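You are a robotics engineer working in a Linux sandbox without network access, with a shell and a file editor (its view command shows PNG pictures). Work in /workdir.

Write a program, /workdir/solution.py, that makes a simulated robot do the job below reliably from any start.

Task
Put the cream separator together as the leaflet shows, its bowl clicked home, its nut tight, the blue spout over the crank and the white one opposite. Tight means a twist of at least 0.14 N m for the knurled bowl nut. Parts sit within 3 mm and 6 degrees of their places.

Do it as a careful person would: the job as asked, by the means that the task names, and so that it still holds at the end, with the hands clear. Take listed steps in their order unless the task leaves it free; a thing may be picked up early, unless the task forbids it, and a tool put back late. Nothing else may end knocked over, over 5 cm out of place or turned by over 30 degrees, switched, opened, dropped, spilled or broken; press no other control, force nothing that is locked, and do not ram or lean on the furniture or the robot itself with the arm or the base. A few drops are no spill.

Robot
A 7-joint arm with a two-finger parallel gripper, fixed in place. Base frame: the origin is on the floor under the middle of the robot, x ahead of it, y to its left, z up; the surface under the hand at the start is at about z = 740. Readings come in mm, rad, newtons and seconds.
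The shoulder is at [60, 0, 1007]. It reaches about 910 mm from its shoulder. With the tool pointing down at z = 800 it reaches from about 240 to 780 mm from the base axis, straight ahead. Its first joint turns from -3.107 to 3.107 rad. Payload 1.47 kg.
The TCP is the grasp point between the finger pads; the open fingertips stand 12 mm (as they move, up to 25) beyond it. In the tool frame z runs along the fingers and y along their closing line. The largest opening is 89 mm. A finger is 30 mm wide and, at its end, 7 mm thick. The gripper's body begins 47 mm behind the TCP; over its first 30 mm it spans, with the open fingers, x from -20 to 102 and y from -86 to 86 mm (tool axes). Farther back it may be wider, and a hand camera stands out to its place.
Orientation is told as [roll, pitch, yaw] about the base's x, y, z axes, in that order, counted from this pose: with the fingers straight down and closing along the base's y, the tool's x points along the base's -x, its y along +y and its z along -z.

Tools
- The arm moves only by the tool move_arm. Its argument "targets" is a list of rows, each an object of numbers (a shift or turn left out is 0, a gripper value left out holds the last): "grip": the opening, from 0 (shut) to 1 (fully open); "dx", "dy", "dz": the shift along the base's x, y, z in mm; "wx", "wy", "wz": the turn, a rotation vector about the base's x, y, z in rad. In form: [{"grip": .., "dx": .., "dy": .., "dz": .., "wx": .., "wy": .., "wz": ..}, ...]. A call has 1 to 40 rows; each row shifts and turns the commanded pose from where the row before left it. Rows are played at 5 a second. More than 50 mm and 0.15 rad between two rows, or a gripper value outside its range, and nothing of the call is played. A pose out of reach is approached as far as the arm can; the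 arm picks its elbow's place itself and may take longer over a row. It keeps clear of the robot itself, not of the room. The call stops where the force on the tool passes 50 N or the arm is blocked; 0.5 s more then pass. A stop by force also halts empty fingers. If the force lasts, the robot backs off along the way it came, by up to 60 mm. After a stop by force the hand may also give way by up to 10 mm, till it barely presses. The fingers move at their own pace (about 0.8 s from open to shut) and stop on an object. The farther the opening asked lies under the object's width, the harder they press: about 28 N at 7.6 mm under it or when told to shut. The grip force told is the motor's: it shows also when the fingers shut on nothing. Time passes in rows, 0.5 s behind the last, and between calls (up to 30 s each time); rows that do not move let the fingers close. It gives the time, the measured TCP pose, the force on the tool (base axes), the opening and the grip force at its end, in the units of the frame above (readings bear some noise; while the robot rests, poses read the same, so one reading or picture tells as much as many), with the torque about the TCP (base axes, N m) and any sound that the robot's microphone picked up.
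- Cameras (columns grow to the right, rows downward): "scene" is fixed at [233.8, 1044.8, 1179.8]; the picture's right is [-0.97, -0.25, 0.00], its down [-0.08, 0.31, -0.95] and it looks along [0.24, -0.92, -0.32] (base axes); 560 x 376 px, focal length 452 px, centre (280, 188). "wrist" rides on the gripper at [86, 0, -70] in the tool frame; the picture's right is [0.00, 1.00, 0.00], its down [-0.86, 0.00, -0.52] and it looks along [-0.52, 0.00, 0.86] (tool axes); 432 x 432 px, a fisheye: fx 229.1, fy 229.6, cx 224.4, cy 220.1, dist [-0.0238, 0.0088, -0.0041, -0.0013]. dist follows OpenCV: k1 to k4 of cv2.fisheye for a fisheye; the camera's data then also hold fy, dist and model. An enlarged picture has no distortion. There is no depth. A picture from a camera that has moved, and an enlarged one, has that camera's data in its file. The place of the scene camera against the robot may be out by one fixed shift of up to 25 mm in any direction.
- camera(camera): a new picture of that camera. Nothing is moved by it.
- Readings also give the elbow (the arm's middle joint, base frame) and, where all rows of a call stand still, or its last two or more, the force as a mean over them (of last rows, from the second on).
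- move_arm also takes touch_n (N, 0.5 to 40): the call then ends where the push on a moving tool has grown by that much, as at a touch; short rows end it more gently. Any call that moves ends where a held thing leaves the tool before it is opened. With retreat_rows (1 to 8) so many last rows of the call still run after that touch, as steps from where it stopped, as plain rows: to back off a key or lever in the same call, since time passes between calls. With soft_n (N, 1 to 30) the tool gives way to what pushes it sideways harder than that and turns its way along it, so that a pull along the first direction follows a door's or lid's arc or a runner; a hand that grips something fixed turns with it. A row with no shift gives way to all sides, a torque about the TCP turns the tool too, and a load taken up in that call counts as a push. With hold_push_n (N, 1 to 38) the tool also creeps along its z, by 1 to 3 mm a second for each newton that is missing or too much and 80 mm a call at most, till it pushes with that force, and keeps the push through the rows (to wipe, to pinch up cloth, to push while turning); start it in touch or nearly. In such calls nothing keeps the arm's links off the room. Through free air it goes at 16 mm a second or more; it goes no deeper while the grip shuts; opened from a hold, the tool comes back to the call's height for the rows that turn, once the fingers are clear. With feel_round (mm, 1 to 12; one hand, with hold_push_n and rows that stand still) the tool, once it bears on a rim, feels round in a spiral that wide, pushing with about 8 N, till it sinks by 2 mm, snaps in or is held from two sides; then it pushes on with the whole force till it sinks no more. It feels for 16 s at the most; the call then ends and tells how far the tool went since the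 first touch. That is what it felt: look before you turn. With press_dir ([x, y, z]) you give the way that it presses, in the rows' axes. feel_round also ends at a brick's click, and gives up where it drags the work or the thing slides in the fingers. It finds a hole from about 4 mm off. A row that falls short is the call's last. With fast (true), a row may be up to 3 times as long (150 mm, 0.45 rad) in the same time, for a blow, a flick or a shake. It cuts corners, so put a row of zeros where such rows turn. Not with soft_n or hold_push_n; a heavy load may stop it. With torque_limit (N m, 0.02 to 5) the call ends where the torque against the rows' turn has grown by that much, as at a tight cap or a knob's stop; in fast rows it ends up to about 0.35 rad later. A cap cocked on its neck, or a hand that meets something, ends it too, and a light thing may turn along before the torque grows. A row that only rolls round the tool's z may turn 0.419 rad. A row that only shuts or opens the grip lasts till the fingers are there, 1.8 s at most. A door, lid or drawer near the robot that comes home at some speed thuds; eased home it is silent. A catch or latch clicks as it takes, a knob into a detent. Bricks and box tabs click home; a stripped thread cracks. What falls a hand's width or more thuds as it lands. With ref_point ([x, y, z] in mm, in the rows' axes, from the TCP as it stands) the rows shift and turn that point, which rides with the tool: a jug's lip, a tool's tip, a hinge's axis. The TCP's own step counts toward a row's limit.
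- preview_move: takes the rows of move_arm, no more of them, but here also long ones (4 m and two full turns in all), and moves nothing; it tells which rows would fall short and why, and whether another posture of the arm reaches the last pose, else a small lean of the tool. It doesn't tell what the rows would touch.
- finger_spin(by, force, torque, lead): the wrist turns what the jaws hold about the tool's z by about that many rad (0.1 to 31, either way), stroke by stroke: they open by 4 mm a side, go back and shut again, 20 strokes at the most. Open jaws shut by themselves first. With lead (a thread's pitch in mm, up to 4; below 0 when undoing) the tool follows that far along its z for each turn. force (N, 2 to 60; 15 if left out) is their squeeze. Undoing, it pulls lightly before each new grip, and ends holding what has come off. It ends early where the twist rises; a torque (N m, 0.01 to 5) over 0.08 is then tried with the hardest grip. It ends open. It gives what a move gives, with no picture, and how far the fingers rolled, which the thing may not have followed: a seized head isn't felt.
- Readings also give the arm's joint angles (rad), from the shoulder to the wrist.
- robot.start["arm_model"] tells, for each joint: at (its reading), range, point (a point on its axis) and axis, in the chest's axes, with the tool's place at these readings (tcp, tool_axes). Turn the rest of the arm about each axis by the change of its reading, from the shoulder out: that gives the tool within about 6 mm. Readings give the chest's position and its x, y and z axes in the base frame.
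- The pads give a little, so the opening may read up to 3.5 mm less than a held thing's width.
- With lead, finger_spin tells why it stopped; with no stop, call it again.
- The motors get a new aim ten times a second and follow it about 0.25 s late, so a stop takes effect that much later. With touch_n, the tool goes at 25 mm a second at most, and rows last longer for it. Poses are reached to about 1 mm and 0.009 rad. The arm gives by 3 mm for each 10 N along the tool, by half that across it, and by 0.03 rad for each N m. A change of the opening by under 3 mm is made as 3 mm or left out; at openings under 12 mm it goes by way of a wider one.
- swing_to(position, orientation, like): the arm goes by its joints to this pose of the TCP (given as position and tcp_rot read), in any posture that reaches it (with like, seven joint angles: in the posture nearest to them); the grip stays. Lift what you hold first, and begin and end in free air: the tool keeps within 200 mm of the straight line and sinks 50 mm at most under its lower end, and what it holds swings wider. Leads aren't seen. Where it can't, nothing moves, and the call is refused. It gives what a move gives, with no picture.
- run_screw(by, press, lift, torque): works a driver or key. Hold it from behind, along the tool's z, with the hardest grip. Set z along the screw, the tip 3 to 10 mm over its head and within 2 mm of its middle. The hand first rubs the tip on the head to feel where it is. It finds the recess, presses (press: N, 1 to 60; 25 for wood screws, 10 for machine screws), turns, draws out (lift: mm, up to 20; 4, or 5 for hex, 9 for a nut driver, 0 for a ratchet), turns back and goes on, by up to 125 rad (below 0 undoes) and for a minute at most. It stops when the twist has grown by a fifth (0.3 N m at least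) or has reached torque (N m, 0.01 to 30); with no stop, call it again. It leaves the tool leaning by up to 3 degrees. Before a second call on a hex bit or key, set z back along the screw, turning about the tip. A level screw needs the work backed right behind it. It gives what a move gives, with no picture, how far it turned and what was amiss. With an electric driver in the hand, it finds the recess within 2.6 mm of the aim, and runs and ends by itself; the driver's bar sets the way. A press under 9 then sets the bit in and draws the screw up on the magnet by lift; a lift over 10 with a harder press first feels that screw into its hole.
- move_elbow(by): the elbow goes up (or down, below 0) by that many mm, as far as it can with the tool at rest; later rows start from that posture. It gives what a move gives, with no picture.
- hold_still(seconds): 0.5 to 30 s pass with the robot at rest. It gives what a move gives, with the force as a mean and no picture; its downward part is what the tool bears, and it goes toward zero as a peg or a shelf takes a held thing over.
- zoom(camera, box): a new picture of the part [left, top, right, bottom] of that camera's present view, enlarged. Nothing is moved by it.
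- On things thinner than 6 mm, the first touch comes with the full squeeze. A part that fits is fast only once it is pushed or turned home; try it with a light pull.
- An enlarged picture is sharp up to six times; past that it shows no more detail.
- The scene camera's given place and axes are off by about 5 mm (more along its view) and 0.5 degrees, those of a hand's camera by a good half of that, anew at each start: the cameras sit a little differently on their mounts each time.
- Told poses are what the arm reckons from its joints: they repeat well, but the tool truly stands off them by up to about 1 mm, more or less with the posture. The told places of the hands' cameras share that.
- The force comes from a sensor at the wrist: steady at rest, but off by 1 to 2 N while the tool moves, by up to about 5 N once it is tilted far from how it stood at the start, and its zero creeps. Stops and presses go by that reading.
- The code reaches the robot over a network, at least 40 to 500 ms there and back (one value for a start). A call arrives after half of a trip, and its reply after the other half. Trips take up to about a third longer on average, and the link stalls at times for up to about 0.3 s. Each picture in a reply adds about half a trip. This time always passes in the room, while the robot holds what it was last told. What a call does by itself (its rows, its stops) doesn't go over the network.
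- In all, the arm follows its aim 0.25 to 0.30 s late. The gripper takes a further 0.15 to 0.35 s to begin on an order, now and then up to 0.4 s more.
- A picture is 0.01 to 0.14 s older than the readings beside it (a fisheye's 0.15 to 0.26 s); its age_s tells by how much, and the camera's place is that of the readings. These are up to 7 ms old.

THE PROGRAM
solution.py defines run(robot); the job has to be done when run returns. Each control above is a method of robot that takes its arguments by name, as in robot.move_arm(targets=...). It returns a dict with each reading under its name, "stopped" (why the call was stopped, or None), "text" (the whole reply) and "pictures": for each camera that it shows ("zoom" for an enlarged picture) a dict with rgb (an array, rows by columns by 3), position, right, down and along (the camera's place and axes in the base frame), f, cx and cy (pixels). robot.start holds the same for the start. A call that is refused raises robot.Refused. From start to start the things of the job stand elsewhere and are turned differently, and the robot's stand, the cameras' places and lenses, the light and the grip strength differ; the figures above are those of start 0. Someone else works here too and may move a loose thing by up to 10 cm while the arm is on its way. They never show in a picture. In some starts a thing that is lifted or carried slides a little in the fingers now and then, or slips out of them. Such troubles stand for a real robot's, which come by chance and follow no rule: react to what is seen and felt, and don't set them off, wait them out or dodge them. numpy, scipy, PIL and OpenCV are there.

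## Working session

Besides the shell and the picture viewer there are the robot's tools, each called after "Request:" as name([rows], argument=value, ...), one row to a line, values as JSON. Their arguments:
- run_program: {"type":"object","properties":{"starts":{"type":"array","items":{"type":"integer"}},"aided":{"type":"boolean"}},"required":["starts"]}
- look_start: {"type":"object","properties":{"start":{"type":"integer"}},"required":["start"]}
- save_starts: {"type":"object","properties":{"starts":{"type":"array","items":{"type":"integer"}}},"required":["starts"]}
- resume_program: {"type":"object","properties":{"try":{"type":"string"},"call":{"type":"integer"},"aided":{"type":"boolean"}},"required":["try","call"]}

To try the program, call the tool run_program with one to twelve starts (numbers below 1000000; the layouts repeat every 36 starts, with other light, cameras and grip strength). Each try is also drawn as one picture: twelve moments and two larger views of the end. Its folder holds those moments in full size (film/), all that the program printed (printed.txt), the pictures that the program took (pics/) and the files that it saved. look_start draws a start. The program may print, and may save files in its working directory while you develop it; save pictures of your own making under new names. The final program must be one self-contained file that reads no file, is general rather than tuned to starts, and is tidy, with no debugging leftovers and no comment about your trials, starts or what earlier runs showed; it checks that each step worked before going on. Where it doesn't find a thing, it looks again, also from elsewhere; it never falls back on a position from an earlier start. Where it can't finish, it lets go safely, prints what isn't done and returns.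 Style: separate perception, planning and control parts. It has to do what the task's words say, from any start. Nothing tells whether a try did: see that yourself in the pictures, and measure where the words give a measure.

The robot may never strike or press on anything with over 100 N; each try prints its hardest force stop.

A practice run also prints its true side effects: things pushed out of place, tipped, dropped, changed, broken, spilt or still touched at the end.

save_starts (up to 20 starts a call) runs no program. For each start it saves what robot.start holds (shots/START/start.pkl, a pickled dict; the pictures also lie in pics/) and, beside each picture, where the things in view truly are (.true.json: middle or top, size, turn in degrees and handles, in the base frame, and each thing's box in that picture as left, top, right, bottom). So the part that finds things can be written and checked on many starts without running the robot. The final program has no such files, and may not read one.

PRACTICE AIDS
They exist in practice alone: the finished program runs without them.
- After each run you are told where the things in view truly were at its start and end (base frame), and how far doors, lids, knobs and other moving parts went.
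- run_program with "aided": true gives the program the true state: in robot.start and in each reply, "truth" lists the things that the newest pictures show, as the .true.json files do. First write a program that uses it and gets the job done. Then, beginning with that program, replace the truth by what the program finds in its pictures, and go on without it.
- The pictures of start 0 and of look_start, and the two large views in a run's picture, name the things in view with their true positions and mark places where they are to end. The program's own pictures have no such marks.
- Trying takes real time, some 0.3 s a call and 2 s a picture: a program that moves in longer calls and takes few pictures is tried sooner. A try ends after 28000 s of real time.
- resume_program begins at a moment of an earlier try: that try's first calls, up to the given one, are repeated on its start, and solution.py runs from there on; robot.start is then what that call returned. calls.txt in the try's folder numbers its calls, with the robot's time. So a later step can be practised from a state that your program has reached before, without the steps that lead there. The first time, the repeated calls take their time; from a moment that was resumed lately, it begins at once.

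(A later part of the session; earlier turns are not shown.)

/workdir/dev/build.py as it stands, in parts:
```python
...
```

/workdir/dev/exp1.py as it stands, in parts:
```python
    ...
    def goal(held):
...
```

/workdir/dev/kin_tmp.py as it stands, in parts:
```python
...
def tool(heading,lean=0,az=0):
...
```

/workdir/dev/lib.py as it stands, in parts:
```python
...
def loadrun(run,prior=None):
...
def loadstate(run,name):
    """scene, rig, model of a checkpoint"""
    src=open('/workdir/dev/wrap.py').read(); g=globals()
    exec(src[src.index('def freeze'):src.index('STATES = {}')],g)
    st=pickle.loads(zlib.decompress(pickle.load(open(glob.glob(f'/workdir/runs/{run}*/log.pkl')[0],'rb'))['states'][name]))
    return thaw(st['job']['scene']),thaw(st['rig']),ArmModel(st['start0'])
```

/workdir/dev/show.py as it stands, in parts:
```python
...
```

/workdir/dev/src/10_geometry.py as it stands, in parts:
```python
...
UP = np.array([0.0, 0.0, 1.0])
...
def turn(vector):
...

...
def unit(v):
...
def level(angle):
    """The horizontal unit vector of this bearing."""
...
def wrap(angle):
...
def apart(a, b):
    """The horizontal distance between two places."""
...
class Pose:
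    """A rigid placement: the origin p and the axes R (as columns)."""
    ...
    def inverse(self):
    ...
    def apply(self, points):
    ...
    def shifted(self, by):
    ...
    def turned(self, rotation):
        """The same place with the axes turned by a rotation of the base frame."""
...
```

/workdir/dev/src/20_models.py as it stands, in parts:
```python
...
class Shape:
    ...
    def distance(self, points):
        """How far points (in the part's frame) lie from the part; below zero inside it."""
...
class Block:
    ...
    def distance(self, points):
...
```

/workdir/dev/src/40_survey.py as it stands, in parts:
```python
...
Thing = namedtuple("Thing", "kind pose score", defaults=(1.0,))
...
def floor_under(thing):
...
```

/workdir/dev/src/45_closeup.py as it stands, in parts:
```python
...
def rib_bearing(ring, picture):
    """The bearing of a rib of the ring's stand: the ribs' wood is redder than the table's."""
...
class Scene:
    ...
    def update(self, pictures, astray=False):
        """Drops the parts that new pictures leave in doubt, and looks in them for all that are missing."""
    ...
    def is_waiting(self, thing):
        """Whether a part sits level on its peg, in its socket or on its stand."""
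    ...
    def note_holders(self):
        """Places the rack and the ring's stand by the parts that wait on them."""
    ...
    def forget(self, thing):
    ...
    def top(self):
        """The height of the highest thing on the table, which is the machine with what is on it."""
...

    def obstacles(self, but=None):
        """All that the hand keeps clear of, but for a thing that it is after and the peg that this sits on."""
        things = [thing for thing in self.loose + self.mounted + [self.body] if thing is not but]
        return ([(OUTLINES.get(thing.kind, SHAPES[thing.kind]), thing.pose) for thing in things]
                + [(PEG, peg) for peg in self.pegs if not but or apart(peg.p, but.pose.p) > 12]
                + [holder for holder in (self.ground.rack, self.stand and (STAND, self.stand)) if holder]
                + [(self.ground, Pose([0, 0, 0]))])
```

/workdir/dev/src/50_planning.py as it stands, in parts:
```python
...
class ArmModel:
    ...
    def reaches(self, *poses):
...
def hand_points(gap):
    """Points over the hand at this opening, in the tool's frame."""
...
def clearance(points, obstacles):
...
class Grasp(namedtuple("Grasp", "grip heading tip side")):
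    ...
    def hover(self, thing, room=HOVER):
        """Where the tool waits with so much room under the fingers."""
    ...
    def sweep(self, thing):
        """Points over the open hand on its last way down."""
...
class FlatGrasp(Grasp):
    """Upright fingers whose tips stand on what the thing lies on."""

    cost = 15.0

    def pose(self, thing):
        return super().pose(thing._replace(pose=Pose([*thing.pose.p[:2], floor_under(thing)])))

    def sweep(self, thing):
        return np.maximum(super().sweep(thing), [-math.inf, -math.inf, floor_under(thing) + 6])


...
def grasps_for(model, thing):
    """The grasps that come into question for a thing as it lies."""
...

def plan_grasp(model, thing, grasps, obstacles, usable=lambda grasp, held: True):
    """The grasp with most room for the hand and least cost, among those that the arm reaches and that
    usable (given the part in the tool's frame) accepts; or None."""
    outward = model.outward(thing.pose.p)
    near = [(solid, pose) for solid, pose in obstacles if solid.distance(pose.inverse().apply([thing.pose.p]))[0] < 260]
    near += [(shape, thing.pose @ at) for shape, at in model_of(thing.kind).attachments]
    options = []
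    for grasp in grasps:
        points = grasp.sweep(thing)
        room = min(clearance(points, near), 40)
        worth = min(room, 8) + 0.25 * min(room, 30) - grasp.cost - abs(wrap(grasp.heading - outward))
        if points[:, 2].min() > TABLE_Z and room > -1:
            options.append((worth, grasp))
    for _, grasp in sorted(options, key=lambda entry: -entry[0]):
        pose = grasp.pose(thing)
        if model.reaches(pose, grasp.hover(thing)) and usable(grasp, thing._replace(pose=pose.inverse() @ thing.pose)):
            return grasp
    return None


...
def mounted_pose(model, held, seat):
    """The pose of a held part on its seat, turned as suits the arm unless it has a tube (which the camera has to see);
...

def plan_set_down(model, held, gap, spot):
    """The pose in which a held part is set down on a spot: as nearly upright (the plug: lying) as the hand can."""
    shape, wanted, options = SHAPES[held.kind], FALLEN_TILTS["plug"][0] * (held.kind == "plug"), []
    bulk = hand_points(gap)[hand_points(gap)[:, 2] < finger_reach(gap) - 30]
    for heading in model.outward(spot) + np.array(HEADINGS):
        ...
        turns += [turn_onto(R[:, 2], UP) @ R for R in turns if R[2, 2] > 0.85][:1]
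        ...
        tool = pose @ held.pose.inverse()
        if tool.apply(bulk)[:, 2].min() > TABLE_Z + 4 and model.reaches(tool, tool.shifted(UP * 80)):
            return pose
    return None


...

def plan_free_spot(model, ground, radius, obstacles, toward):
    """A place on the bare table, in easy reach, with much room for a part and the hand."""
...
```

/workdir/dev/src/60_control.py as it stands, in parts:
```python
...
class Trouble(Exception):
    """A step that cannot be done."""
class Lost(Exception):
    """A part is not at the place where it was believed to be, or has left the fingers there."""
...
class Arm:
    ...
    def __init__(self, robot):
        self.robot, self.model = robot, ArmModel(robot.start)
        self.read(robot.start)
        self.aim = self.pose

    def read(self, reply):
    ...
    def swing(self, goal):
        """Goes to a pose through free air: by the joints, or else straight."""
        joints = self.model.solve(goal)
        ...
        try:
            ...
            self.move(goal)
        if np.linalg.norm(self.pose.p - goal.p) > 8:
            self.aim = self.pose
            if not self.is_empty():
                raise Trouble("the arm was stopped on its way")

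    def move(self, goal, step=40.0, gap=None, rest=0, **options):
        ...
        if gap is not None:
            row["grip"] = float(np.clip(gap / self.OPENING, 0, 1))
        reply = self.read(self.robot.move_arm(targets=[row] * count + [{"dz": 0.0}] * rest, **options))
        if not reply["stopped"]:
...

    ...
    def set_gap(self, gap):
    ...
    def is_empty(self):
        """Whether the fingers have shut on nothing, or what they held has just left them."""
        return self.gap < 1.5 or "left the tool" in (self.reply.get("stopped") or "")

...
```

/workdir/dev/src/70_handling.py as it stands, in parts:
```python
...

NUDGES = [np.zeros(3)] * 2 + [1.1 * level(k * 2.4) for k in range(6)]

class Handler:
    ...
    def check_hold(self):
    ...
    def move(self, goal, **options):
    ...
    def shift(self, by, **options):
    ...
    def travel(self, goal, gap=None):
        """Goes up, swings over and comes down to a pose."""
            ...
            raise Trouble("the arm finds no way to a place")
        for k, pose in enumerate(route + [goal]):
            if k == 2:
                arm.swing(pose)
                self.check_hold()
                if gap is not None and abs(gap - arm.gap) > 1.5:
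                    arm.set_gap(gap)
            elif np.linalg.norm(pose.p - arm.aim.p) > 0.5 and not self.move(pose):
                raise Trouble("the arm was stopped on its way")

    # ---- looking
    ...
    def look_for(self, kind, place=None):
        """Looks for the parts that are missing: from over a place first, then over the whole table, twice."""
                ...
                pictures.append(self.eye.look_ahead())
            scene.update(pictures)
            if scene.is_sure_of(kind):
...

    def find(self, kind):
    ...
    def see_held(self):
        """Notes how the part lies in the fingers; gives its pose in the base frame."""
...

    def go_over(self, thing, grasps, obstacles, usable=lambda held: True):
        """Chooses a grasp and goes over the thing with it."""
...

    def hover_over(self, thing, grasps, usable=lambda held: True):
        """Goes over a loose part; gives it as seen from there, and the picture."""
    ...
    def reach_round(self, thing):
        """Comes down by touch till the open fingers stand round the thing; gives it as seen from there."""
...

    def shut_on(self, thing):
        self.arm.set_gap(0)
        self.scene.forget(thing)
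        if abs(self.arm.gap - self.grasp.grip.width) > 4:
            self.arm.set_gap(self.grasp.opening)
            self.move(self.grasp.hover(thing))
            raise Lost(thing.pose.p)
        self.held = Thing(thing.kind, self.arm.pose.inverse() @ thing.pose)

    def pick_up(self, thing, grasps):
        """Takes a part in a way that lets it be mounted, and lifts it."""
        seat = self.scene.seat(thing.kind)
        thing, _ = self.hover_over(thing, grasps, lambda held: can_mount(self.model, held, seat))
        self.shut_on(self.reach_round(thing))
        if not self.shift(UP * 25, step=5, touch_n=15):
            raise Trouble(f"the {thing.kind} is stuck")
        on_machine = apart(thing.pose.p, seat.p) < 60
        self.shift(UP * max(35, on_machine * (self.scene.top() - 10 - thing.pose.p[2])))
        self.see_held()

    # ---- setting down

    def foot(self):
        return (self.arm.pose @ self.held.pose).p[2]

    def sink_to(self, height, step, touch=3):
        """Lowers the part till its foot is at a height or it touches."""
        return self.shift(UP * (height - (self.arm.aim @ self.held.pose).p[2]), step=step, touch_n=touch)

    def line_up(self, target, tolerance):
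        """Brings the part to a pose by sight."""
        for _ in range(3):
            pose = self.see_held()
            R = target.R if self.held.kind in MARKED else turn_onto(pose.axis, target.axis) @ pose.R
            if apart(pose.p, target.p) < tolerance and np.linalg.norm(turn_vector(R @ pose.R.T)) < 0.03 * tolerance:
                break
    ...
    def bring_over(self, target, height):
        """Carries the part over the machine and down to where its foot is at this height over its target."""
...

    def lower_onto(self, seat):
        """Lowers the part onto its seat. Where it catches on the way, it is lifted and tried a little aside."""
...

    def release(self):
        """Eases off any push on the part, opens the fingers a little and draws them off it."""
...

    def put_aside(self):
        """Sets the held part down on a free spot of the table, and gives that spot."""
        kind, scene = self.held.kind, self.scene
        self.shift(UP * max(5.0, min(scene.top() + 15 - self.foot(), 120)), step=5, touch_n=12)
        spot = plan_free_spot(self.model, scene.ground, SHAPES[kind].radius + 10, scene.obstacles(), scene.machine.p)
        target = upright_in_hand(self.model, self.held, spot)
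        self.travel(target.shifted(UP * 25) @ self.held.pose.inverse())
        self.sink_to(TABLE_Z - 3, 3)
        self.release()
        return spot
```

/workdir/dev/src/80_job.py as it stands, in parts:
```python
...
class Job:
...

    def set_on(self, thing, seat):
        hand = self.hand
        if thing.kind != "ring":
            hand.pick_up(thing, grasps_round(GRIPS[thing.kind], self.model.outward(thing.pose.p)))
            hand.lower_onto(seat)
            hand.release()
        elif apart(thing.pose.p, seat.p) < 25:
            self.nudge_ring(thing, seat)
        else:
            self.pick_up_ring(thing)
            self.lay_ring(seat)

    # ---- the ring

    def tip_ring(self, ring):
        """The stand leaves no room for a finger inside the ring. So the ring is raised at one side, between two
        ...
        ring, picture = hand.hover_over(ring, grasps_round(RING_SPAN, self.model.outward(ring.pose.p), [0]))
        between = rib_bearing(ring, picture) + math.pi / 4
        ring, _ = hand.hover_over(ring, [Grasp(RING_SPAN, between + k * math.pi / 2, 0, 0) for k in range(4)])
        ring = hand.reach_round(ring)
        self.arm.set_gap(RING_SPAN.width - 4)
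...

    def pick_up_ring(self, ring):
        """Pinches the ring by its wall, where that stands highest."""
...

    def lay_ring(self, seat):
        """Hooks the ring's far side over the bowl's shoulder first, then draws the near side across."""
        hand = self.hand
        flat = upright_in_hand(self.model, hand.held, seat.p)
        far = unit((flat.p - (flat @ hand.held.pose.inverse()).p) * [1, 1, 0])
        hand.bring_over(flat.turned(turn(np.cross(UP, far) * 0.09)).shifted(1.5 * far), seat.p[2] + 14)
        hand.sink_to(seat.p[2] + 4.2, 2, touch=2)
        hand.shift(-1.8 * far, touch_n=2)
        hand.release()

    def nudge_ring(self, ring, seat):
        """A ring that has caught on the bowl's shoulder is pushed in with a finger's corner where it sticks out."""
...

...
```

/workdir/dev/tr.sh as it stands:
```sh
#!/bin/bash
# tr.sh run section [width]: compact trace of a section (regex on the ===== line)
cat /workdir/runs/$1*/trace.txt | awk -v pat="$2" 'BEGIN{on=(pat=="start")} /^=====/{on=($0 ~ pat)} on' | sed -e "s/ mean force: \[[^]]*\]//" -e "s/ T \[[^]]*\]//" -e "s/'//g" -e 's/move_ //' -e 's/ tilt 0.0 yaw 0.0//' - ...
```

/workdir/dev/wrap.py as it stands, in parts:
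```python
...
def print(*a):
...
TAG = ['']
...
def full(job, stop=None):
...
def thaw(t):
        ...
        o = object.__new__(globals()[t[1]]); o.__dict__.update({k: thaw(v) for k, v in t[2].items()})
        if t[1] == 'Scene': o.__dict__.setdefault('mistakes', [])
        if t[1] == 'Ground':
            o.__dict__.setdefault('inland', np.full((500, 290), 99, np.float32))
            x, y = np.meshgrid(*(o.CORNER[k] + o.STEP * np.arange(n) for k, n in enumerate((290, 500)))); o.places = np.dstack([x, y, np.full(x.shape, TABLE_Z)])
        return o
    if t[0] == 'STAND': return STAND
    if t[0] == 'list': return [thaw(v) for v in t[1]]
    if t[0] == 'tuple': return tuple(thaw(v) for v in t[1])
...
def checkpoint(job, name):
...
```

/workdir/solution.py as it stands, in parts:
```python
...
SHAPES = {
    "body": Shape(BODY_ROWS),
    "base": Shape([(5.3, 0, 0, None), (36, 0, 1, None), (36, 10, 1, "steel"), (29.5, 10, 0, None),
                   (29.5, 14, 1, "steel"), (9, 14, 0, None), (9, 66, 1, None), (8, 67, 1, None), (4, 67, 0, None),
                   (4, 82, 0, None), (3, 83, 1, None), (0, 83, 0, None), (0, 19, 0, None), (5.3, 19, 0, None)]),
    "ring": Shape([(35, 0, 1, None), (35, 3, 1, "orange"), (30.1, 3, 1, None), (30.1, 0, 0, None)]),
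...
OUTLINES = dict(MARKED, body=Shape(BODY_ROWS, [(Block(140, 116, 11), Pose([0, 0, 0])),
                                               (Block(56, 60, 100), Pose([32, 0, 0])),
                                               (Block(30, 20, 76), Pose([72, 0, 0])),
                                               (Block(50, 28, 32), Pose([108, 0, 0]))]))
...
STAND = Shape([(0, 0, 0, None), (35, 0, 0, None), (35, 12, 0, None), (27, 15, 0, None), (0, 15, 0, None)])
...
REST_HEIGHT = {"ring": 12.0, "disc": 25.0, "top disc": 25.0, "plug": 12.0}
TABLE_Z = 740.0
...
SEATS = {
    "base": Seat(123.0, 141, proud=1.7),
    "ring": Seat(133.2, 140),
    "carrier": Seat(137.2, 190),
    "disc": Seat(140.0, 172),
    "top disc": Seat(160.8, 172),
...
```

```bash
cd /workdir; python3 - <<'E'
import re
def sub(f, a, b, n=1):
    s=open(f).read(); assert s.count(a)>=1, (f,a); 
    assert n!=1 or s.count(a)==1, (f,a,s.count(a))
    open(f,'w').write(s.replace(a,b))
f='dev/src/60_control.py'
sub(f,'''        self.read(robot.start)
        self.aim = self.pose
''','''        self.read(robot.start)
        self.aim, self.aimed_gap = self.pose, self.gap
''')
sub(f,'''        """Goes to a pose through free air: by the joints, or else straight."""''','''        """Goes to a pose through free air, by the joints or else straight; tells whether it got there."""''')
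sub(f,'''        if np.linalg.norm(self.pose.p - goal.p) > 8:
            self.aim = self.pose
            if not self.is_empty():
                raise Trouble("the arm was stopped on its way")
''','''        arrived = np.linalg.norm(self.pose.p - goal.p) < 8
        self.aim = self.aim if arrived else self.pose
        return arrived
''')
sub(f,'''            row["grip"] = float(np.clip(gap / self.OPENING, 0, 1))
''','''            row["grip"], self.aimed_gap = float(np.clip(gap / self.OPENING, 0, 1)), gap
''')
sub(f,'''        return self.gap < 1.5 or "left''','''        return self.gap < self.aimed_gap + 1.5 or "left''')

f='dev/src/70_handling.py'
sub(f,'''        for k, pose in enumerate(route + [goal]):
            if k == 2:
                arm.swing(pose)
                self.check_hold()
                if gap is not None and abs(gap - arm.gap) > 1.5:
                    arm.set_gap(gap)
            elif np.linalg.norm(pose.p - arm.aim.p) > 0.5 and not self.move(pose):
                raise Trouble("the arm was stopped on its way")
''','''        for k, pose in enumerate(route + [goal]):
            arrived = arm.swing(pose) if k == 2 else np.linalg.norm(pose.p - arm.aim.p) < 0.5 or arm.move(pose)
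            self.check_hold()
            if not arrived:
                raise Trouble("the arm was stopped on its way")
            if k == 2 and gap is not None and abs(gap - arm.gap) > 1.5:
                arm.set_gap(gap)
''')
sub(f,'scene.update(pictures)','scene.update(pictures, astray=True)')
sub(f,'''usable=lambda held: True''','''usable=lambda grasp, held: True''',2)
s=open(f).read()
a=s.index('    def shut_on(self, thing):'); b=s.index('    # ---- setting down')
s=s[:a]+'''    def shut_on(self, thing):
        """Shuts the fingers on a part. For one that lies flat they are pressed down, and shut just enough to hold it."""
        arm, width, flat = self.arm, self.grasp.grip.width, isinstance(self.grasp, FlatGrasp)
        if flat:
            arm.shift(-UP * 6, step=2, touch_n=2)
            arm.shift(-UP * 6, step=2)
        arm.set_gap(width - 5 if flat else 0)
        if flat:
            arm.shift(UP * 6, step=3)
        self.scene.forget(thing)
        if abs(arm.gap - width) > 4 or arm.is_empty():
            arm.set_gap(self.grasp.opening)
            self.move(self.grasp.hover(thing))
            raise Lost(thing.pose.p)
        self.held = Thing(thing.kind, arm.pose.inverse() @ thing.pose)

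    def pick_up(self, thing):
        """Takes a part and lifts it. One that has not fallen over is taken so that it can be mounted."""
        seat = self.scene.seat(thing.kind)

        def usable(grasp, held):
            return isinstance(grasp, FallenGrasp) or mounted_pose(self.model, held, seat)

        for _ in range(2):
            believed, (thing, _) = thing, self.hover_over(thing, grasps_for(self.model, thing), usable)
            if believed.pose.axis @ thing.pose.axis > 0.995 and abs(floor_under(believed) - floor_under(thing)) < 4:
                break
        self.shut_on(self.reach_round(thing))
        if not self.shift(UP * 25, step=5, touch_n=15):
            raise Trouble(f"the {thing.kind} is stuck")
        on_machine = apart(thing.pose.p, seat.p) < 60
        self.shift(UP * max(35, on_machine * (self.scene.top() - 10 - thing.pose.p[2])))
        self.see_held()

'''+s[b:]
a=s.index('    def lower_onto(self, seat):'); b=s.index('    def release(self):')
s=s[:a]+'''    def target_on(self, seat):
        """The held part's pose on its seat. A part that is held badly for that is put aside, to be taken anew."""
        righted = isinstance(self.grasp, FallenGrasp) and self.held.kind != "plug"
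        target = None if righted else mounted_pose(self.model, self.held, seat)
        if target is None:
            raise Lost(self.put_aside())
        return target

    def lower_onto(self, seat):
        """Lowers the part onto its seat. Where it catches on the way, it is lifted and tried a little aside."""
        target, ready = self.target_on(seat), TABLE_Z + SEATS[self.held.kind].entry + 7
        self.bring_over(target, ready)
        for nudge in NUDGES:
            under = self.foot() - self.arm.pose.apply(hand_points(self.arm.gap))[:, 2].min()
            stop = seat.p[2] + max(-2.5, under - 0.5)
            if ready < stop + 20 or self.sink_to(stop + 12, 4):
                self.sink_to(stop, 2)
            if self.foot() < max(stop, seat.p[2]) + 2.5:
                return
            self.shift(UP * (ready - self.foot()), step=10)
            self.line_up(Pose([*(target.p + nudge)[:2], ready], target.R), 0.45)
        raise Lost(self.put_aside())

'''+s[b:]
a=s.index('    def put_aside(self):')
s=s[:a]+'''    def put_aside(self):
        """Sets the held part down on a free spot of the table, as upright as the hand can; gives that spot."""
        kind, scene = self.held.kind, self.scene
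        self.shift(UP * max(5.0, min(scene.top() + 15 - self.foot(), 120)), step=5, touch_n=12)
        for spot in plan_free_spots(self.model, scene.ground, SHAPES[kind].radius + 10, scene.obstacles()):
            target = plan_set_down(self.model, self.held, self.arm.gap, spot, scene.obstacles())
            if target:
                self.travel(target.shifted(UP * 25) @ self.held.pose.inverse())
                self.shift(-UP * 32, step=3, touch_n=3)
                self.release()
                return spot
        raise Trouble(f"there is no room to set the {kind} down")
'''
s=s.replace('NUDGES = [np.zeros(3)] * 2 + [1.1 * level(k * 2.4) for k in range(6)]','NUDGES = [np.zeros(3)] + [1.1 * level(k * 2.4) for k in range(6)]')
open(f,'w').write(s)

f='dev/src/50_planning.py'
s=open(f).read()
a=s.index('def plan_free_spot(')
s=s[:a]+'''def plan_free_spots(model, ground, radius, obstacles):
    """A few places on the bare table, in easy reach, with much room for a part and the hand; the best first."""
    places, spots = ground.places[::3, ::3].reshape(-1, 3), []
    wood = ground.at(ground.STEP * cv2.distanceTransform(ground.bare, cv2.DIST_L2, 5), places)
    reach = np.linalg.norm((places - model.shoulder)[:, :2], axis=1)
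    room = np.min([solid.distance(pose.inverse().apply(places + UP * rise))
                   for solid, pose in obstacles for rise in (10, 90)], axis=0) - radius
    fit_for_it = (wood > radius + 15) & (room > 10) & (reach < 660) & (places[:, 0] > 410) & (np.abs(places[:, 1]) < 520)
    worth = np.minimum(room, 100) - 0.1 * np.abs(reach - 520)
    for place in places[fit_for_it][np.argsort(-worth[fit_for_it])]:
        if len(spots) < 6 and all(apart(place, spot) > 60 for spot in spots):
            spots.append(place)
    return spots
'''
s=s.replace('def plan_set_down(model, held, gap, spot):','def plan_set_down(model, held, gap, spot, obstacles):')
s=s.replace('''        if tool.apply(bulk)[:, 2].min() > TABLE_Z + 4 and model.reaches(tool, tool.shifted(UP * 80)):
            return pose''','''        points = tool.apply(bulk)
        if points[:, 2].min() > TABLE_Z + 4 and model.reaches(tool, tool.shifted(UP * 80)):
            if clearance(points, obstacles) > 10:
                return pose''')
open(f,'w').write(s)

f='dev/src/80_job.py'
s=open(f).read()
a=s.index('    def set_on(self, thing, seat):'); b=s.index('    # ---- the ring')
s=s[:a]+'''    def set_on(self, thing, seat):
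        hand = self.hand
        if thing.kind != "ring":
            hand.pick_up(thing)
            hand.lower_onto(seat)
            hand.release()
        elif apart(thing.pose.p, seat.p) < 25:
            self.nudge_ring(thing, seat)
        else:
            for _ in range(3):
                thing = self.tip_ring(thing) if self.scene.is_waiting(thing) else thing
            hand.pick_up(thing)
            self.lay_ring(seat)

'''+s[b:]
a=s.index('    def pick_up_ring(self, ring):'); b=s.index('    def nudge_ring(')
s=s[:a]+'''    def lay_ring(self, seat):
        """Hooks the ring's far side over the bowl's shoulder first, then draws the near side across."""
        hand = self.hand
        flat = hand.target_on(seat)
        far = unit((flat.p - (flat @ hand.held.pose.inverse()).p) * [1, 1, 0])
        hand.bring_over(flat.turned(turn(np.cross(UP, far) * 0.09)).shifted(1.5 * far), seat.p[2] + 14)
        hand.sink_to(seat.p[2] + 4.2, 2, touch=2)
        hand.shift(-1.8 * far, touch_n=2)
        hand.release()

'''+s[b:]
s=s.replace('''        between = rib_bearing(ring, picture) + math.pi / 4
''','''        between = rib_bearing(ring, picture) + math.pi / 4
        self.scene.note_holders()
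''')
open(f,'w').write(s)

f='dev/wrap.py'
sub(f,"        if t[1] == 'Scene': o.__dict__.setdefault('mistakes', [])\n","""        if t[1] == 'Scene':
            o.__dict__.setdefault('mistakes', [])
            if 'pegs' not in o.__dict__:
                board, at = o.ground.rack = o.rack
                o.pegs = [Pose([*v.pose.p[:2], TABLE_Z]) for v in o.loose if v.kind in ('disc', 'top disc', 'plug') and abs(v.pose.p[2] - TABLE_Z - REST_HEIGHT[v.kind]) < 3]
                o.stand = o.stand and o.stand[1]
""")
sub(f,"            o.__dict__.setdefault('inland', np.full((500, 290), 99, np.float32))\n","            o.__dict__.setdefault('inland', np.full((500, 290), 99, np.float32)); o.__dict__.setdefault('rack', None)\n")
E
grep -n "stand\b\|self.rack" /tmp/src_bak_041/45_closeup.py; cat dev/t_plan.py dev/t_survey.py
```

```text
56:    """The ring once it has been pushed off its stand at one side."""
64:    """The bearing of a rib of the ring's stand: the ribs' wood is redder than the table's."""
133:        self.loose, self.mounted, self.mistakes, self.rack, self.stand = [], [], [], None, None
144:        """Places the rack and the ring's stand by the parts that wait on them."""
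149:            self.rack = rack_under(pegs)
152:                self.stand = STAND, Pose([*thing.pose.p[:2], TABLE_Z])
178:        """All that the hand keeps clear of, but for a thing that it is after (and a ring's stand)."""
180:        holders = [self.rack] + ([] if but and but.kind == "ring" else [self.stand])
exec(open('/workdir/dev/lib.py').read())
import sys
for run in sys.argv[1:]:
    st=int(run.split('start')[1]); start=pickle.load(open(f'/workdir/shots/{st}/start.pkl','rb')); model=ArmModel(start)
    rig,pics=loadlog(run); rig.offset=np.mean([p.offset for p in pics],0)
    for p in pics: p.place(); learn_wood(p)
    body=survey(pics,Ground(pics),Counter(['body']))[0]; scene=Scene(body,pics); o=[]
    aim=view_pose(model,OVERVIEW[2])
    for kind in ORDER:
        th=scene.next_of(kind); seat=scene.seat(kind)
        if th is None: o.append(kind+' MISSING'); scene.mounted.append(Thing(kind,seat)); continue
        obs=scene.obstacles(but=th); out=model.outward(th.pose.p)
        if kind=='ring': g=plan_grasp(model,th,grasps_round(RING_SPAN,out,[0]),obs)
        else: g=plan_grasp(model,th,grasps_round(GRIPS[kind],out),obs,lambda held:can_mount(model,held,seat))
        if g is None: o.append('%s NO GRASP r%.0f'%(kind,apart(th.pose.p,model.shoulder)))
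        else:
            pose=g.pose(th); room=clearance(np.vstack([pose.apply(hand_points(g.opening))+way_out(pose,th.pose)*r for r in (0,25,55)]),obs)
            r1=plan_route(model,aim,g.hover(th),hand_points(g.opening),scene.top()+35,scene.obstacles())
            scene.forget(th); held=th._replace(pose=pose.inverse()@th.pose); tgt=mounted_pose(model,held,seat)
            load=np.vstack([hand_points(g.grip.width),held.pose.apply(model_of(kind).skin())])
            goal=Pose([*tgt.p[:2],scene.top()+15],tgt.R)@held.pose.inverse()
            lift=model.reaches(pose.shifted(UP*60))
            r2=plan_route(model,pose.shifted(UP*60),goal,load,scene.top()+35,scene.obstacles())
            at=tgt@held.pose.inverse(); room2=clearance(at.apply(hand_points(g.grip.width+0.7*g.grip.spare)),scene.obstacles())
            if g.tip or room<6 or not r1 or not r2 or not lift or room2<0: o.append('%s r%.0f tip%.2f room %.0f/%.0f%s'%(kind,apart(th.pose.p,model.shoulder),g.tip,room,room2,'' if r1 and r2 and lift else ' ROUTE %s %s %s'%(bool(r1),bool(r2),lift)))
            aim=goal
        scene.forget(th); scene.mounted.append(Thing(kind,seat))
    print(run,'body r%.0f'%apart(body.pose.p,model.shoulder),'; '.join(o),flush=True)
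exec(open('/workdir/dev/lib.py').read())
import sys
_s=search
def search(kind,turns,*a):
    t=time.time(); r=_s(kind,turns,*a)
    if len(turns)>1 or kind=='carrier': print('   ',kind,len(turns),'%.1fs'%(time.time()-t),'; '.join('%s t%.0f %.2f'%(middle_of(f)[:2].astype(int),math.degrees(f.pose.tilt),f.score) for f in sorted(r,key=lambda f:-f.score)[:5]))
    return r
for run in sys.argv[1:]:
    if run.startswith('008'):
        rig,pics=loadlog(run); rig.offset=np.mean([p.offset for p in pics],0)
        for p in pics: p.place(); learn_wood(p)
    else:
        rig,pics=loadrun(run); pics=pics[:11]
    t=time.time(); g=Ground(pics); body=survey(pics,g,Counter(['body']))
    found=survey(pics,g,Counter(ORDER),body); T=truth(int(run.split('start')[1]))
    print(run,'%.0fs'%(time.time()-t),'missing',dict(Counter(ORDER)-Counter(f.kind for f in found)))
    o=[]
    for f in found:
        d=[np.linalg.norm((middle_of(f)-c)[:2]) for n,c,_ in T if n==f.kind]
        if f.score<0.3 or f.pose.tilt>0.01 or (d and min(d)>7) or f.kind=='carrier': o.append('%s %.2f%s%s'%(f.kind[:5],f.score,' t%.0f'%math.degrees(f.pose.tilt) if f.pose.tilt else '',' ERR%.0f'%min(d) if d and min(d)>7 else ''))
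    print('  ','; '.join(o))
```

```bash
cd /workdir; sed -i 's/else: g=plan_grasp(model,th,grasps_round(GRIPS\[kind\],out),obs,lambda held:can_mount(model,held,seat))/else: g=plan_grasp(model,th,grasps_for(model,th),obs,lambda g,held:mounted_pose(model,held,seat))/; s/tgt=mounted_pose(model,held,seat)$/tgt=mounted_pose(model,held,seat) or seat/' dev/t_plan.py; (time python3 dev/t_plan.py 008_start{0,1,2,3,4}) > /tmp/a.txt 2>&1 & python3 dev/t_plan.py 008_start{5,6,7,8,9} > /tmp/b.txt 2>&1; wait; cat /tmp/a.txt /tmp/b.txt
```

```text
008_start0 body r468 carrier r773 tip0.30 room 30/9; nut r788 tip0.30 room 94/6
008_start1 body r472 float r739 tip0.15 room 90/11
008_start2 body r524 carrier r441 tip0.45 room 28/9; disc r720 tip0.15 room 10/4; disc r765 tip0.30 room 9/4; nut r759 tip0.30 room 31/6
008_start3 body r575 carrier r769 tip0.30 room 28/9; disc MISSING; nut r733 tip0.15 room 30/6; float r733 tip0.30 room 23/11; plug r626 tip-0.30 room 44/47
008_start4 body r521 carrier r747 tip0.15 room 64/9; nut r759 tip0.30 room 70/6; tank r864 tip0.45 room 88/54

real	4m10.281s
user	4m8.872s
sys	0m0.266s
008_start5 body r471 disc r745 tip0.15 room 10/4; disc r730 tip0.15 room 10/4; disc r789 tip0.45 room 7/4; hood MISSING; float r838 tip0.60 room 44/11
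008_start6 body r517 carrier r441 tip0.45 room 8/9; nut r743 tip0.15 room 48/6
008_start7 body r482 carrier NO GRASP r880; disc r760 tip0.30 room 9/4; tank r806 tip0.00 room 96/54 ROUTE True True False; plug r716 tip0.15 room 71/45
008_start8 body r470 float r724 tip0.15 room 87/11
008_start9 body r480 carrier r796 tip0.45 room 35/9; disc r764 tip0.30 room 9/4; disc r719 tip0.15 room 10/4; nut r754 tip-0.30 room 42/6; float r758 tip0.30 room 72/11
```

```bash
cd /workdir; cat > /tmp/t1.py <<'E'
exec(open('/workdir/dev/lib.py').read())
for run in ['040_start4','040_start6','041_start1','041_start5','041_start7','041_start8','041_start9','045_start0','045_start2','045_start3']:
    try: scene,rig,model=loadstate(run,'0' if run<'045' else 'dropped')
    except Exception as e: print(run,e); continue
    rig,pics=loadrun(run)
    ring=[Thing('ring',Pose(it[1],it[2]),it[3]) for p in pics for it in p.items if it[0][1]=='ring']
    tipped=[r for r in ring if r.pose.tilt>0.15 and r.pose.p[2]<760]
    th=tipped[1]; scene.loose=[t for t in scene.loose if t.kind!='ring']+[th]
    obs=scene.obstacles(but=th); seat=scene.seat('ring')
    gs=grasps_for(model,th)
    g=plan_grasp(model,th,gs,obs,lambda g,held:mounted_pose(model,held,seat))
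    print(run,'tilt %.2f'%th.pose.tilt,'z %.1f'%th.pose.p[2],'off %.1f'%apart(th.pose.p,scene.stand.p),type(g).__name__,[('%.1f'%clearance(x.sweep(th),obs),'%.1f'%(x.sweep(th)[:,2].min()-740)) for x in gs[:2]])
E
python3 /tmp/t1.py
```

```text
040_start4 tilt 0.30 z 751.0 off 14.8 Grasp [('-0.8', '13.4'), ('-0.8', '13.4')]
040_start6 tilt 0.29 z 750.6 off 14.4 NoneType [('-1.3', '12.6'), ('-1.3', '12.6')]
041_start1 tilt 0.33 z 752.3 off 22.0 Grasp [('1.2', '16.2'), ('1.2', '16.2')]
041_start5 tilt 0.30 z 750.7 off 14.6 Grasp [('-1.0', '13.1'), ('-1.0', '13.1')]
041_start7 tilt 0.29 z 750.6 off 15.3 NoneType [('-1.6', '12.7'), ('-1.6', '12.7')]
041_start8 tilt 0.30 z 750.6 off 14.1 Grasp [('-1.0', '12.9'), ('-1.0', '12.9')]
041_start9 tilt 0.30 z 750.5 off 15.4 NoneType [('-1.4', '13.0'), ('-1.4', '13.0')]
045_start0 tilt 0.29 z 750.3 off 13.8 NoneType [('-1.4', '12.5'), ('-1.4', '12.5')]
045_start2 tilt 0.29 z 750.3 off 13.8 NoneType [('-1.5', '12.4'), ('-1.5', '12.4')]
045_start3 tilt 0.29 z 750.7 off 13.4 NoneType [('-1.1', '12.8'), ('-1.1', '12.8')]
```

```bash
cd /workdir; python3 - <<'E'
def sub(f, a, b):
    s=open(f).read(); assert s.count(a)==1, (f,a,s.count(a))
    open(f,'w').write(s.replace(a,b))
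f='dev/src/45_closeup.py'
s=open(f).read()
a=s.index('    def obstacles(self, but=None):')
s=s[:a]+'''    def obstacles(self, but=None):
        """All that the hand keeps clear of, but for a thing that it is after and the peg or stand that bears it."""
        things = [thing for thing in self.loose + self.mounted + [self.body] if thing is not but]
        holders = [(PEG, peg) for peg in self.pegs] + [(STAND, self.stand)] * bool(self.stand)
        return ([(OUTLINES.get(thing.kind, SHAPES[thing.kind]), thing.pose) for thing in things]
                + [(shape, pose) for shape, pose in holders if not but or apart(pose.p, but.pose.p) > 0.8 * shape.radius]
                + [self.ground.rack] * bool(self.ground.rack) + [(self.ground, Pose([0, 0, 0]))])
'''
open(f,'w').write(s)
sub('dev/src/50_planning.py','cost = 15.0','cost = 35.0')
E
python3 /tmp/t1.py
cat > dev/exp7.py <<'E'
def experiment(job):
    hand, scene, arm = job.hand, job.scene, job.arm
    # ring: put it flat on the table, then see what the flat pinch gives
    TAG[0] = 'ring'; print('===== ring')
    thing = job.tip_ring(hand.find('ring')); hand.pick_up(thing)
    spot = hand.put_aside(); hand.look_for('ring', spot); checkpoint(job, 'flat')
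    thing = hand.find('ring')
    for k in range(3):
        print('===== try', k)
        try:
            hand.pick_up(thing); print('! held', hand.held.pose.p, hand.held.pose.tilt, arm.gap)
            spot = hand.put_aside()
        except Lost as e:
            print('! lost', [f.name for f in traceback.extract_tb(e.__traceback__)][1:]); spot = e.place
        hand.look_for('ring', spot); thing = hand.find('ring')
E
python3 dev/build.py dev dev/exp7.py 041_start7 0
```

```text
040_start4 tilt 0.30 z 751.0 off 14.8 Grasp [('37.6', '13.4'), ('37.6', '13.4')]
040_start6 tilt 0.29 z 750.6 off 14.4 Grasp [('52.3', '12.6'), ('52.3', '12.6')]
041_start1 tilt 0.33 z 752.3 off 22.0 Grasp [('45.0', '16.2'), ('45.0', '16.2')]
041_start5 tilt 0.30 z 750.7 off 14.6 Grasp [('59.6', '13.1'), ('59.6', '13.1')]
041_start7 tilt 0.29 z 750.6 off 15.3 Grasp [('63.6', '12.7'), ('67.2', '12.7')]
041_start8 tilt 0.30 z 750.6 off 14.1 Grasp [('66.3', '12.9'), ('66.3', '12.9')]
041_start9 tilt 0.30 z 750.5 off 15.4 Grasp [('44.0', '13.0'), ('44.0', '13.0')]
045_start0 tilt 0.29 z 750.3 off 13.8 Grasp [('38.6', '12.5'), ('38.6', '12.5')]
045_start2 tilt 0.29 z 750.3 off 13.8 Grasp [('47.4', '12.4'), ('25.1', '12.4')]
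045_start3 tilt 0.29 z 750.7 off 13.4 Grasp [('40.9', '12.8'), ('40.9', '12.8')]
resume at call 68
```

Request:
resume_program(try="041_start7", call=68)

```text
start 7: the program ran to its end; ended at 120 s after 4 calls; force stops 0; side effects: none; picture: runs/046_start7/film.png
truly, at the start (base frame, mm): bowl ring middle [368.0, 366.0, 753.0], turned -63.0 degrees; disc carrier middle [671.0, 393.0, 762.0], turned 111.0 degrees; separator disc middle [503.0, 545.0, 771.0], turned -90.0 degrees; separator disc middle [503.0, 475.0, 771.0], turned -90.0 degrees; separator disc middle [503.0, 405.0, 771.0], turned -90.0 degrees; separator disc middle [503.0, 335.0, 771.0], turned -90.0 degrees; separator disc middle [587.0, 545.0, 771.0], turned -90.0 degrees; separator disc middle [587.0, 475.0, 771.0], turned -90.0 degrees; separator disc middle [587.0, 405.0, 771.0], turned -90.0 degrees; top disc middle [587.0, 335.0, 777.0], turned -90.0 degrees; bowl hood middle [410.0, 525.0, 768.0], turned 3.0 degrees; skim milk spout middle [425.0, 80.0, 764.0], turned 138.0 degrees; cream spout middle [490.0, -412.0, 756.0], turned 174.0 degrees; float chamber middle [487.0, -176.0, 763.0], turned 167.0 degrees; milk float middle [689.0, 244.0, 750.0], turned -167.0 degrees; milk tank middle [791.0, -336.0, 784.0], turned 54.0 degrees
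truly, at the end (base frame, mm): bowl ring middle [368.0, 366.0, 753.0], turned -63.0 degrees; disc carrier middle [671.0, 393.0, 762.0], turned 111.0 degrees; separator disc middle [503.0, 545.0, 771.0], turned -90.0 degrees; separator disc middle [503.0, 475.0, 771.0], turned -90.0 degrees; separator disc middle [503.0, 405.0, 771.0], turned -90.0 degrees; separator disc middle [503.0, 335.0, 771.0], turned -90.0 degrees; separator disc middle [587.0, 545.0, 771.0], turned -90.0 degrees; separator disc middle [587.0, 475.0, 771.0], turned -90.0 degrees; separator disc middle [587.0, 405.0, 771.0], turned -90.0 degrees; top disc middle [587.0, 335.0, 777.0], turned -90.0 degrees; bowl hood middle [410.0, 525.0, 768.0], turned 3.0 degrees; skim milk spout middle [425.0, 80.0, 764.0], turned 138.0 degrees; cream spout middle [490.0, -412.0, 756.0], turned 174.0 degrees; float chamber middle [487.0, -176.0, 763.0], turned 167.0 degrees; milk float middle [689.0, 244.0, 750.0], turned -167.0 degrees; milk tank middle [791.0, -336.0, 784.0], turned 54.0 degrees
! FAILED ring ZeroDivisionError: float division by zero call 72
```

```bash
cd /workdir; tail -30 runs/046*/trace.txt | cut -c1-200
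```

```text
Traceback (most recent call last):
  File "solution.py", line 2028, in run
    experiment(job)
    ~~~~~~~~~~^^^^^
  File "solution.py", line 2040, in experiment
    thing = job.tip_ring(hand.find('ring')); hand.pick_up(thing)
  File "solution.py", line 1782, in tip_ring
    ring, picture = hand.hover_over(ring, grasps_round(RING_SPAN, self.model.outward(ring.pose.p), [0]))
                    ~~~~~~~~~~~~~~~^^^^^^^^^^^^^^^^^^^^^^^^^^^^^^^^^^^^^^^^^^^^^^^^^^^^^^^^^^^^^^^^^^^^^
  File "solution.py", line 1535, in hover_over
    return self.see(thing)
           ~~~~~~~~^^^^^^^
  File "solution.py", line 1492, in see
    seen = locate(thing, [picture])
  File "solution.py", line 1947, in locate
    r = _locate(thing, pictures); _note(pictures, r.kind, r.pose, r.score, thing.pose)
  File "solution.py", line 852, in locate
    found = fitter.best_of([thing.pose], square(10, 1.0), 0.7, [2, 2, 2 * propped], 0.05 * propped)
  File "solution.py", line 846, in best_of
    return self.polished(best, shift, tilt) if tries[0][1] > 0.1 else best._replace(score=0.0)
           ~~~~~~~~~~~~~^^^^^^^^^^^^^^^^^^^
  File "solution.py", line 833, in polished
    moves += [middle @ Pose([0, 0, 0], R) @ middle.inverse() for R in tilts([tilt], 4 if tilt else 0)]
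                                                                      ~~~~~^^^^^^^^^^^^^^^^^^^^^^^^^^
  File "solution.py", line 715, in tilts
    return [turn(angle * level(2 * math.pi * k / count))
                               ~~~~~~~~~~~~~~~~^~~~~~~
ZeroDivisionError: float division by zero

! FAILED ring ZeroDivisionError: float division by zero call 72
```

```bash
cd /workdir; sed -i 's/for R in tilts(\[tilt\], 4 if tilt else 0)\]/for R in tilts([tilt], 4) if tilt]/' dev/src/45_closeup.py; cat dev/refit.py; python3 dev/build.py dev dev/exp7.py 041_start7 0
```

```text
"""refit.py kindregex runs...: redo SEE / ON fits of runs with the present code"""
exec(open('/workdir/dev/lib.py').read())
import sys,re
for run in sys.argv[2:]:
    rig,pics=loadrun(run); tr=open(glob.glob(f'/workdir/runs/{run}*/trace.txt')[0]).read().split('\n'); print('==',run); last=None
    for a,b in zip(tr,tr[1:]):
        m=re.search(r'picture (\d+)$',a)
        if not m or not pics[int(m[1])].items: continue
        i=int(m[1]); p=pics[i]; it=p.items[0]; kind=it[0][1]
        if not re.search(sys.argv[1],kind): continue
        was=Pose(it[4],it[5]); t=time.time()
        if b.startswith('SEE'):
            if last is not None and last.kind==kind and apart(last.pose.p,was.p)<15: was=last.pose
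            r=last=locate(Thing(kind,was),[p]); print(i,'SEE',kind,r.pose.p,'tilt %.1f yaw %.1f sc %.2f'%(r.pose.tilt*57.3,bearing(r.pose.R[:,0])*57.3,r.score),'| old',it[1],'yaw %.1f %.2f'%(bearing(it[2][:,0])*57.3,it[3]),'%.1fs'%(time.time()-t))
        elif b.startswith('ON') or b.startswith('! OFF'):
            r=locate_on_machine(kind,was,[p]); o=was.inverse()@r.pose; print(i,'ON ',kind,o.p,'tilt %.1f yaw %.1f sc %.2f'%(o.tilt*57.3,bearing(o.R[:,0])*57.3,r.score),is_home(r,was),'| old',b[:70],'%.1fs'%(time.time()-t))
resume at call 68
```

Request:
resume_program(try="041_start7", call=68)

```text
start 7: the program ran to its end; ended at 148 s after 26 calls; force stops 0; side effects: none; picture: runs/047_start7/film.png
truly, at the start (base frame, mm): bowl ring middle [368.0, 366.0, 753.0], turned -63.0 degrees; disc carrier middle [671.0, 393.0, 762.0], turned 111.0 degrees; separator disc middle [503.0, 545.0, 771.0], turned -90.0 degrees; separator disc middle [503.0, 475.0, 771.0], turned -90.0 degrees; separator disc middle [503.0, 405.0, 771.0], turned -90.0 degrees; separator disc middle [503.0, 335.0, 771.0], turned -90.0 degrees; separator disc middle [587.0, 545.0, 771.0], turned -90.0 degrees; separator disc middle [587.0, 475.0, 771.0], turned -90.0 degrees; separator disc middle [587.0, 405.0, 771.0], turned -90.0 degrees; top disc middle [587.0, 335.0, 777.0], turned -90.0 degrees; bowl hood middle [410.0, 525.0, 768.0], turned 3.0 degrees; skim milk spout middle [425.0, 80.0, 764.0], turned 138.0 degrees; cream spout middle [490.0, -412.0, 756.0], turned 174.0 degrees; float chamber middle [487.0, -176.0, 763.0], turned 167.0 degrees; milk float middle [689.0, 244.0, 750.0], turned -167.0 degrees; milk tank middle [791.0, -336.0, 784.0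], turned 54.0 degrees
truly, at the end (base frame, mm): bowl ring middle [363.0, 380.0, 752.0], turned -62.0 degrees; disc carrier middle [671.0, 393.0, 762.0], turned 111.0 degrees; separator disc middle [503.0, 545.0, 771.0], turned -90.0 degrees; separator disc middle [503.0, 475.0, 771.0], turned -90.0 degrees; separator disc middle [503.0, 405.0, 771.0], turned -90.0 degrees; separator disc middle [503.0, 335.0, 771.0], turned -90.0 degrees; separator disc middle [587.0, 545.0, 771.0], turned -90.0 degrees; separator disc middle [587.0, 475.0, 771.0], turned -90.0 degrees; separator disc middle [587.0, 405.0, 771.0], turned -90.0 degrees; top disc middle [587.0, 335.0, 777.0], turned -90.0 degrees; bowl hood middle [410.0, 525.0, 768.0], turned 3.0 degrees; skim milk spout middle [425.0, 80.0, 764.0], turned 138.0 degrees; cream spout middle [490.0, -412.0, 756.0], turned 174.0 degrees; float chamber middle [487.0, -176.0, 763.0], turned 167.0 degrees; milk float middle [689.0, 244.0, 750.0], turned -167.0 degrees; milk tank middle [791.0, -336.0, 784.0], turned 54.0 degrees
! FAILED ring <run_path>.Lost: a part has gone astray call 94
```

```bash
cd /workdir; dev/tr.sh 047 ring | tail -42; python3 dev/show.py 047 0:8 4 0.6
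```

```text
 #71 {d: [0.0, 0.0, -166.6]} t120 [368.3, 365.8, 828.6] F [0.0, 0.1, 0.1] gap 84.2 0.1 
p0 SEE ring [367.58 366.76 752.  ] moved [-0.42  0.76  0.  ] share 0.95
RIB 70
GRASP ring heading 6.72 (out 0.87) tip 0.00 side 0
 #73 {d: [0.0, 0.0, 166.5]} t122 [368.2, 365.8, 995.0] F [0.2, -0.3, -0.1] gap 84.2 0.0 
 #74 swing {} t123 [367.6, 366.8, 995.0] F [-0.2, -0.1, -0.2] gap 84.2 0.1 
 #75 {d: [0.0, 0.0, -166.5]} t125 [367.8, 367.3, 829.2] F [0.3, 0.4, 0.3] gap 84.2 0.1 
p1 SEE ring [367.46 366.57 752.  ] moved [-0.12 -0.18  0.  ] share 0.89
 #77 {d: [-0.1, -0.2, -43.0]} t127 [367.4, 366.6, 785.1] F [-0.1, 0.1, 0.2] gap 84.2 0.1 
 #78 {touch_n: 4, d: [0.0, 0.0, -18.0]} t128 [367.2, 366.6, 767.2] F [-0.2, 0.0, -0.1] gap 84.2 0.0 
p2 SEE ring [367.32 366.51 752.  ] moved [-0.14 -0.06  0.  ] share 0.89
 #80 {d: [0.0, 0.0, 0.0], g: 66.0} t130 [367.4, 366.5, 767.5] F [-0.2, -0.3, 0.1] gap 70.0 10.9
 #81 {d: [-1.0, 2.2, 3.5]} t132 [366.5, 368.2, 770.8] F [-0.3, -0.7, -0.2] gap 68.3 6.6 
 #82 {d: [-6.6, 14.0, 0.0]} t133 [360.2, 382.8, 771.3] F [0.1, -0.1, -0.1] gap 69.3 8.3 
 #83 {d: [0.0, 0.0, 0.0], g: 80.0} t134 [360.0, 382.9, 771.3] F [0.2, -0.1, -0.1] gap 79.5 0.0
 #84 {d: [0.0, 0.0, 40.0]} t135 [359.4, 382.1, 811.0] F [-0.3, -0.1, 0.0] gap 79.5 0.1 
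p3 TIPPED [361.52 380.02 750.08] tilt 16.9 yaw 0.9 moved [-5.8  13.51 -1.92] share 0.96
GRASP ring heading 0.46 (out 0.90) tip 0.00 side -1
 #86 {d: [0.0, 0.0, 192.1]} t138 [359.8, 382.0, 1003.2] F [0.0, 0.0, -0.6] gap 79.5 0.1 
 #87 swing {} t139 [379.5, 343.3, 1003.8] F [-0.1, -0.3, 0.0] gap 79.5 0.1 
 #88 {d: [0.0, 0.0, 0.0], g: 17.5} t141 [379.7, 343.2, 1003.9] F [-0.5, -0.1, 0.0] gap 17.2 0.2
 #89 {d: [0.0, 0.0, -163.5]} t143 [379.8, 342.9, 841.2] F [0.2, 0.4, 0.2] gap 17.2 0.0 
p4 SEE ring [361.77 380.12 750.03] tilt 16.9 yaw 0.9 moved [ 0.25  0.1  -0.05] share 0.99
 #91 {d: [-2.7, 6.0, -42.5]} t144 [377.3, 348.9, 798.2] F [-0.1, -0.1, 0.0] gap 17.2 0.1 
 #92 {touch_n: 4, d: [-1.2, 2.6, -18.3]} t146 [375.9, 351.7, 782.0] F [0.1, -0.2, 0.5] gap 17.2 0.0 TOUCH
p5 SEE ring [362.27 380.34 750.41] tilt 16.7 yaw 0.9 moved [0.5  0.22 0.38] share 0.97
 #94 {d: [3.9, -8.2, 58.2]} t148 [379.4, 342.2, 839.7] F [-0.2, -0.1, -0.1] gap 17.2 0.1 
Traceback (most recent call last):
  File "solution.py", line 2028, in run
    experiment(job)
    ~~~~~~~~~~^^^^^
  File "solution.py", line 2040, in experiment
    thing = job.tip_ring(hand.find(ring)); hand.pick_up(thing)
                                             ~~~~~~~~~~~~^^^^^^^
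  File "solution.py", line 1578, in pick_up
    self.shut_on(self.reach_round(thing))
                 ~~~~~~~~~~~~~~~~^^^^^^^
  File "solution.py", line 1545, in reach_round
    raise Lost(thing.pose.p)
<run_path>.Lost: a part has gone astray

! FAILED ring <run_path>.Lost: a part has gone astray call 94
```

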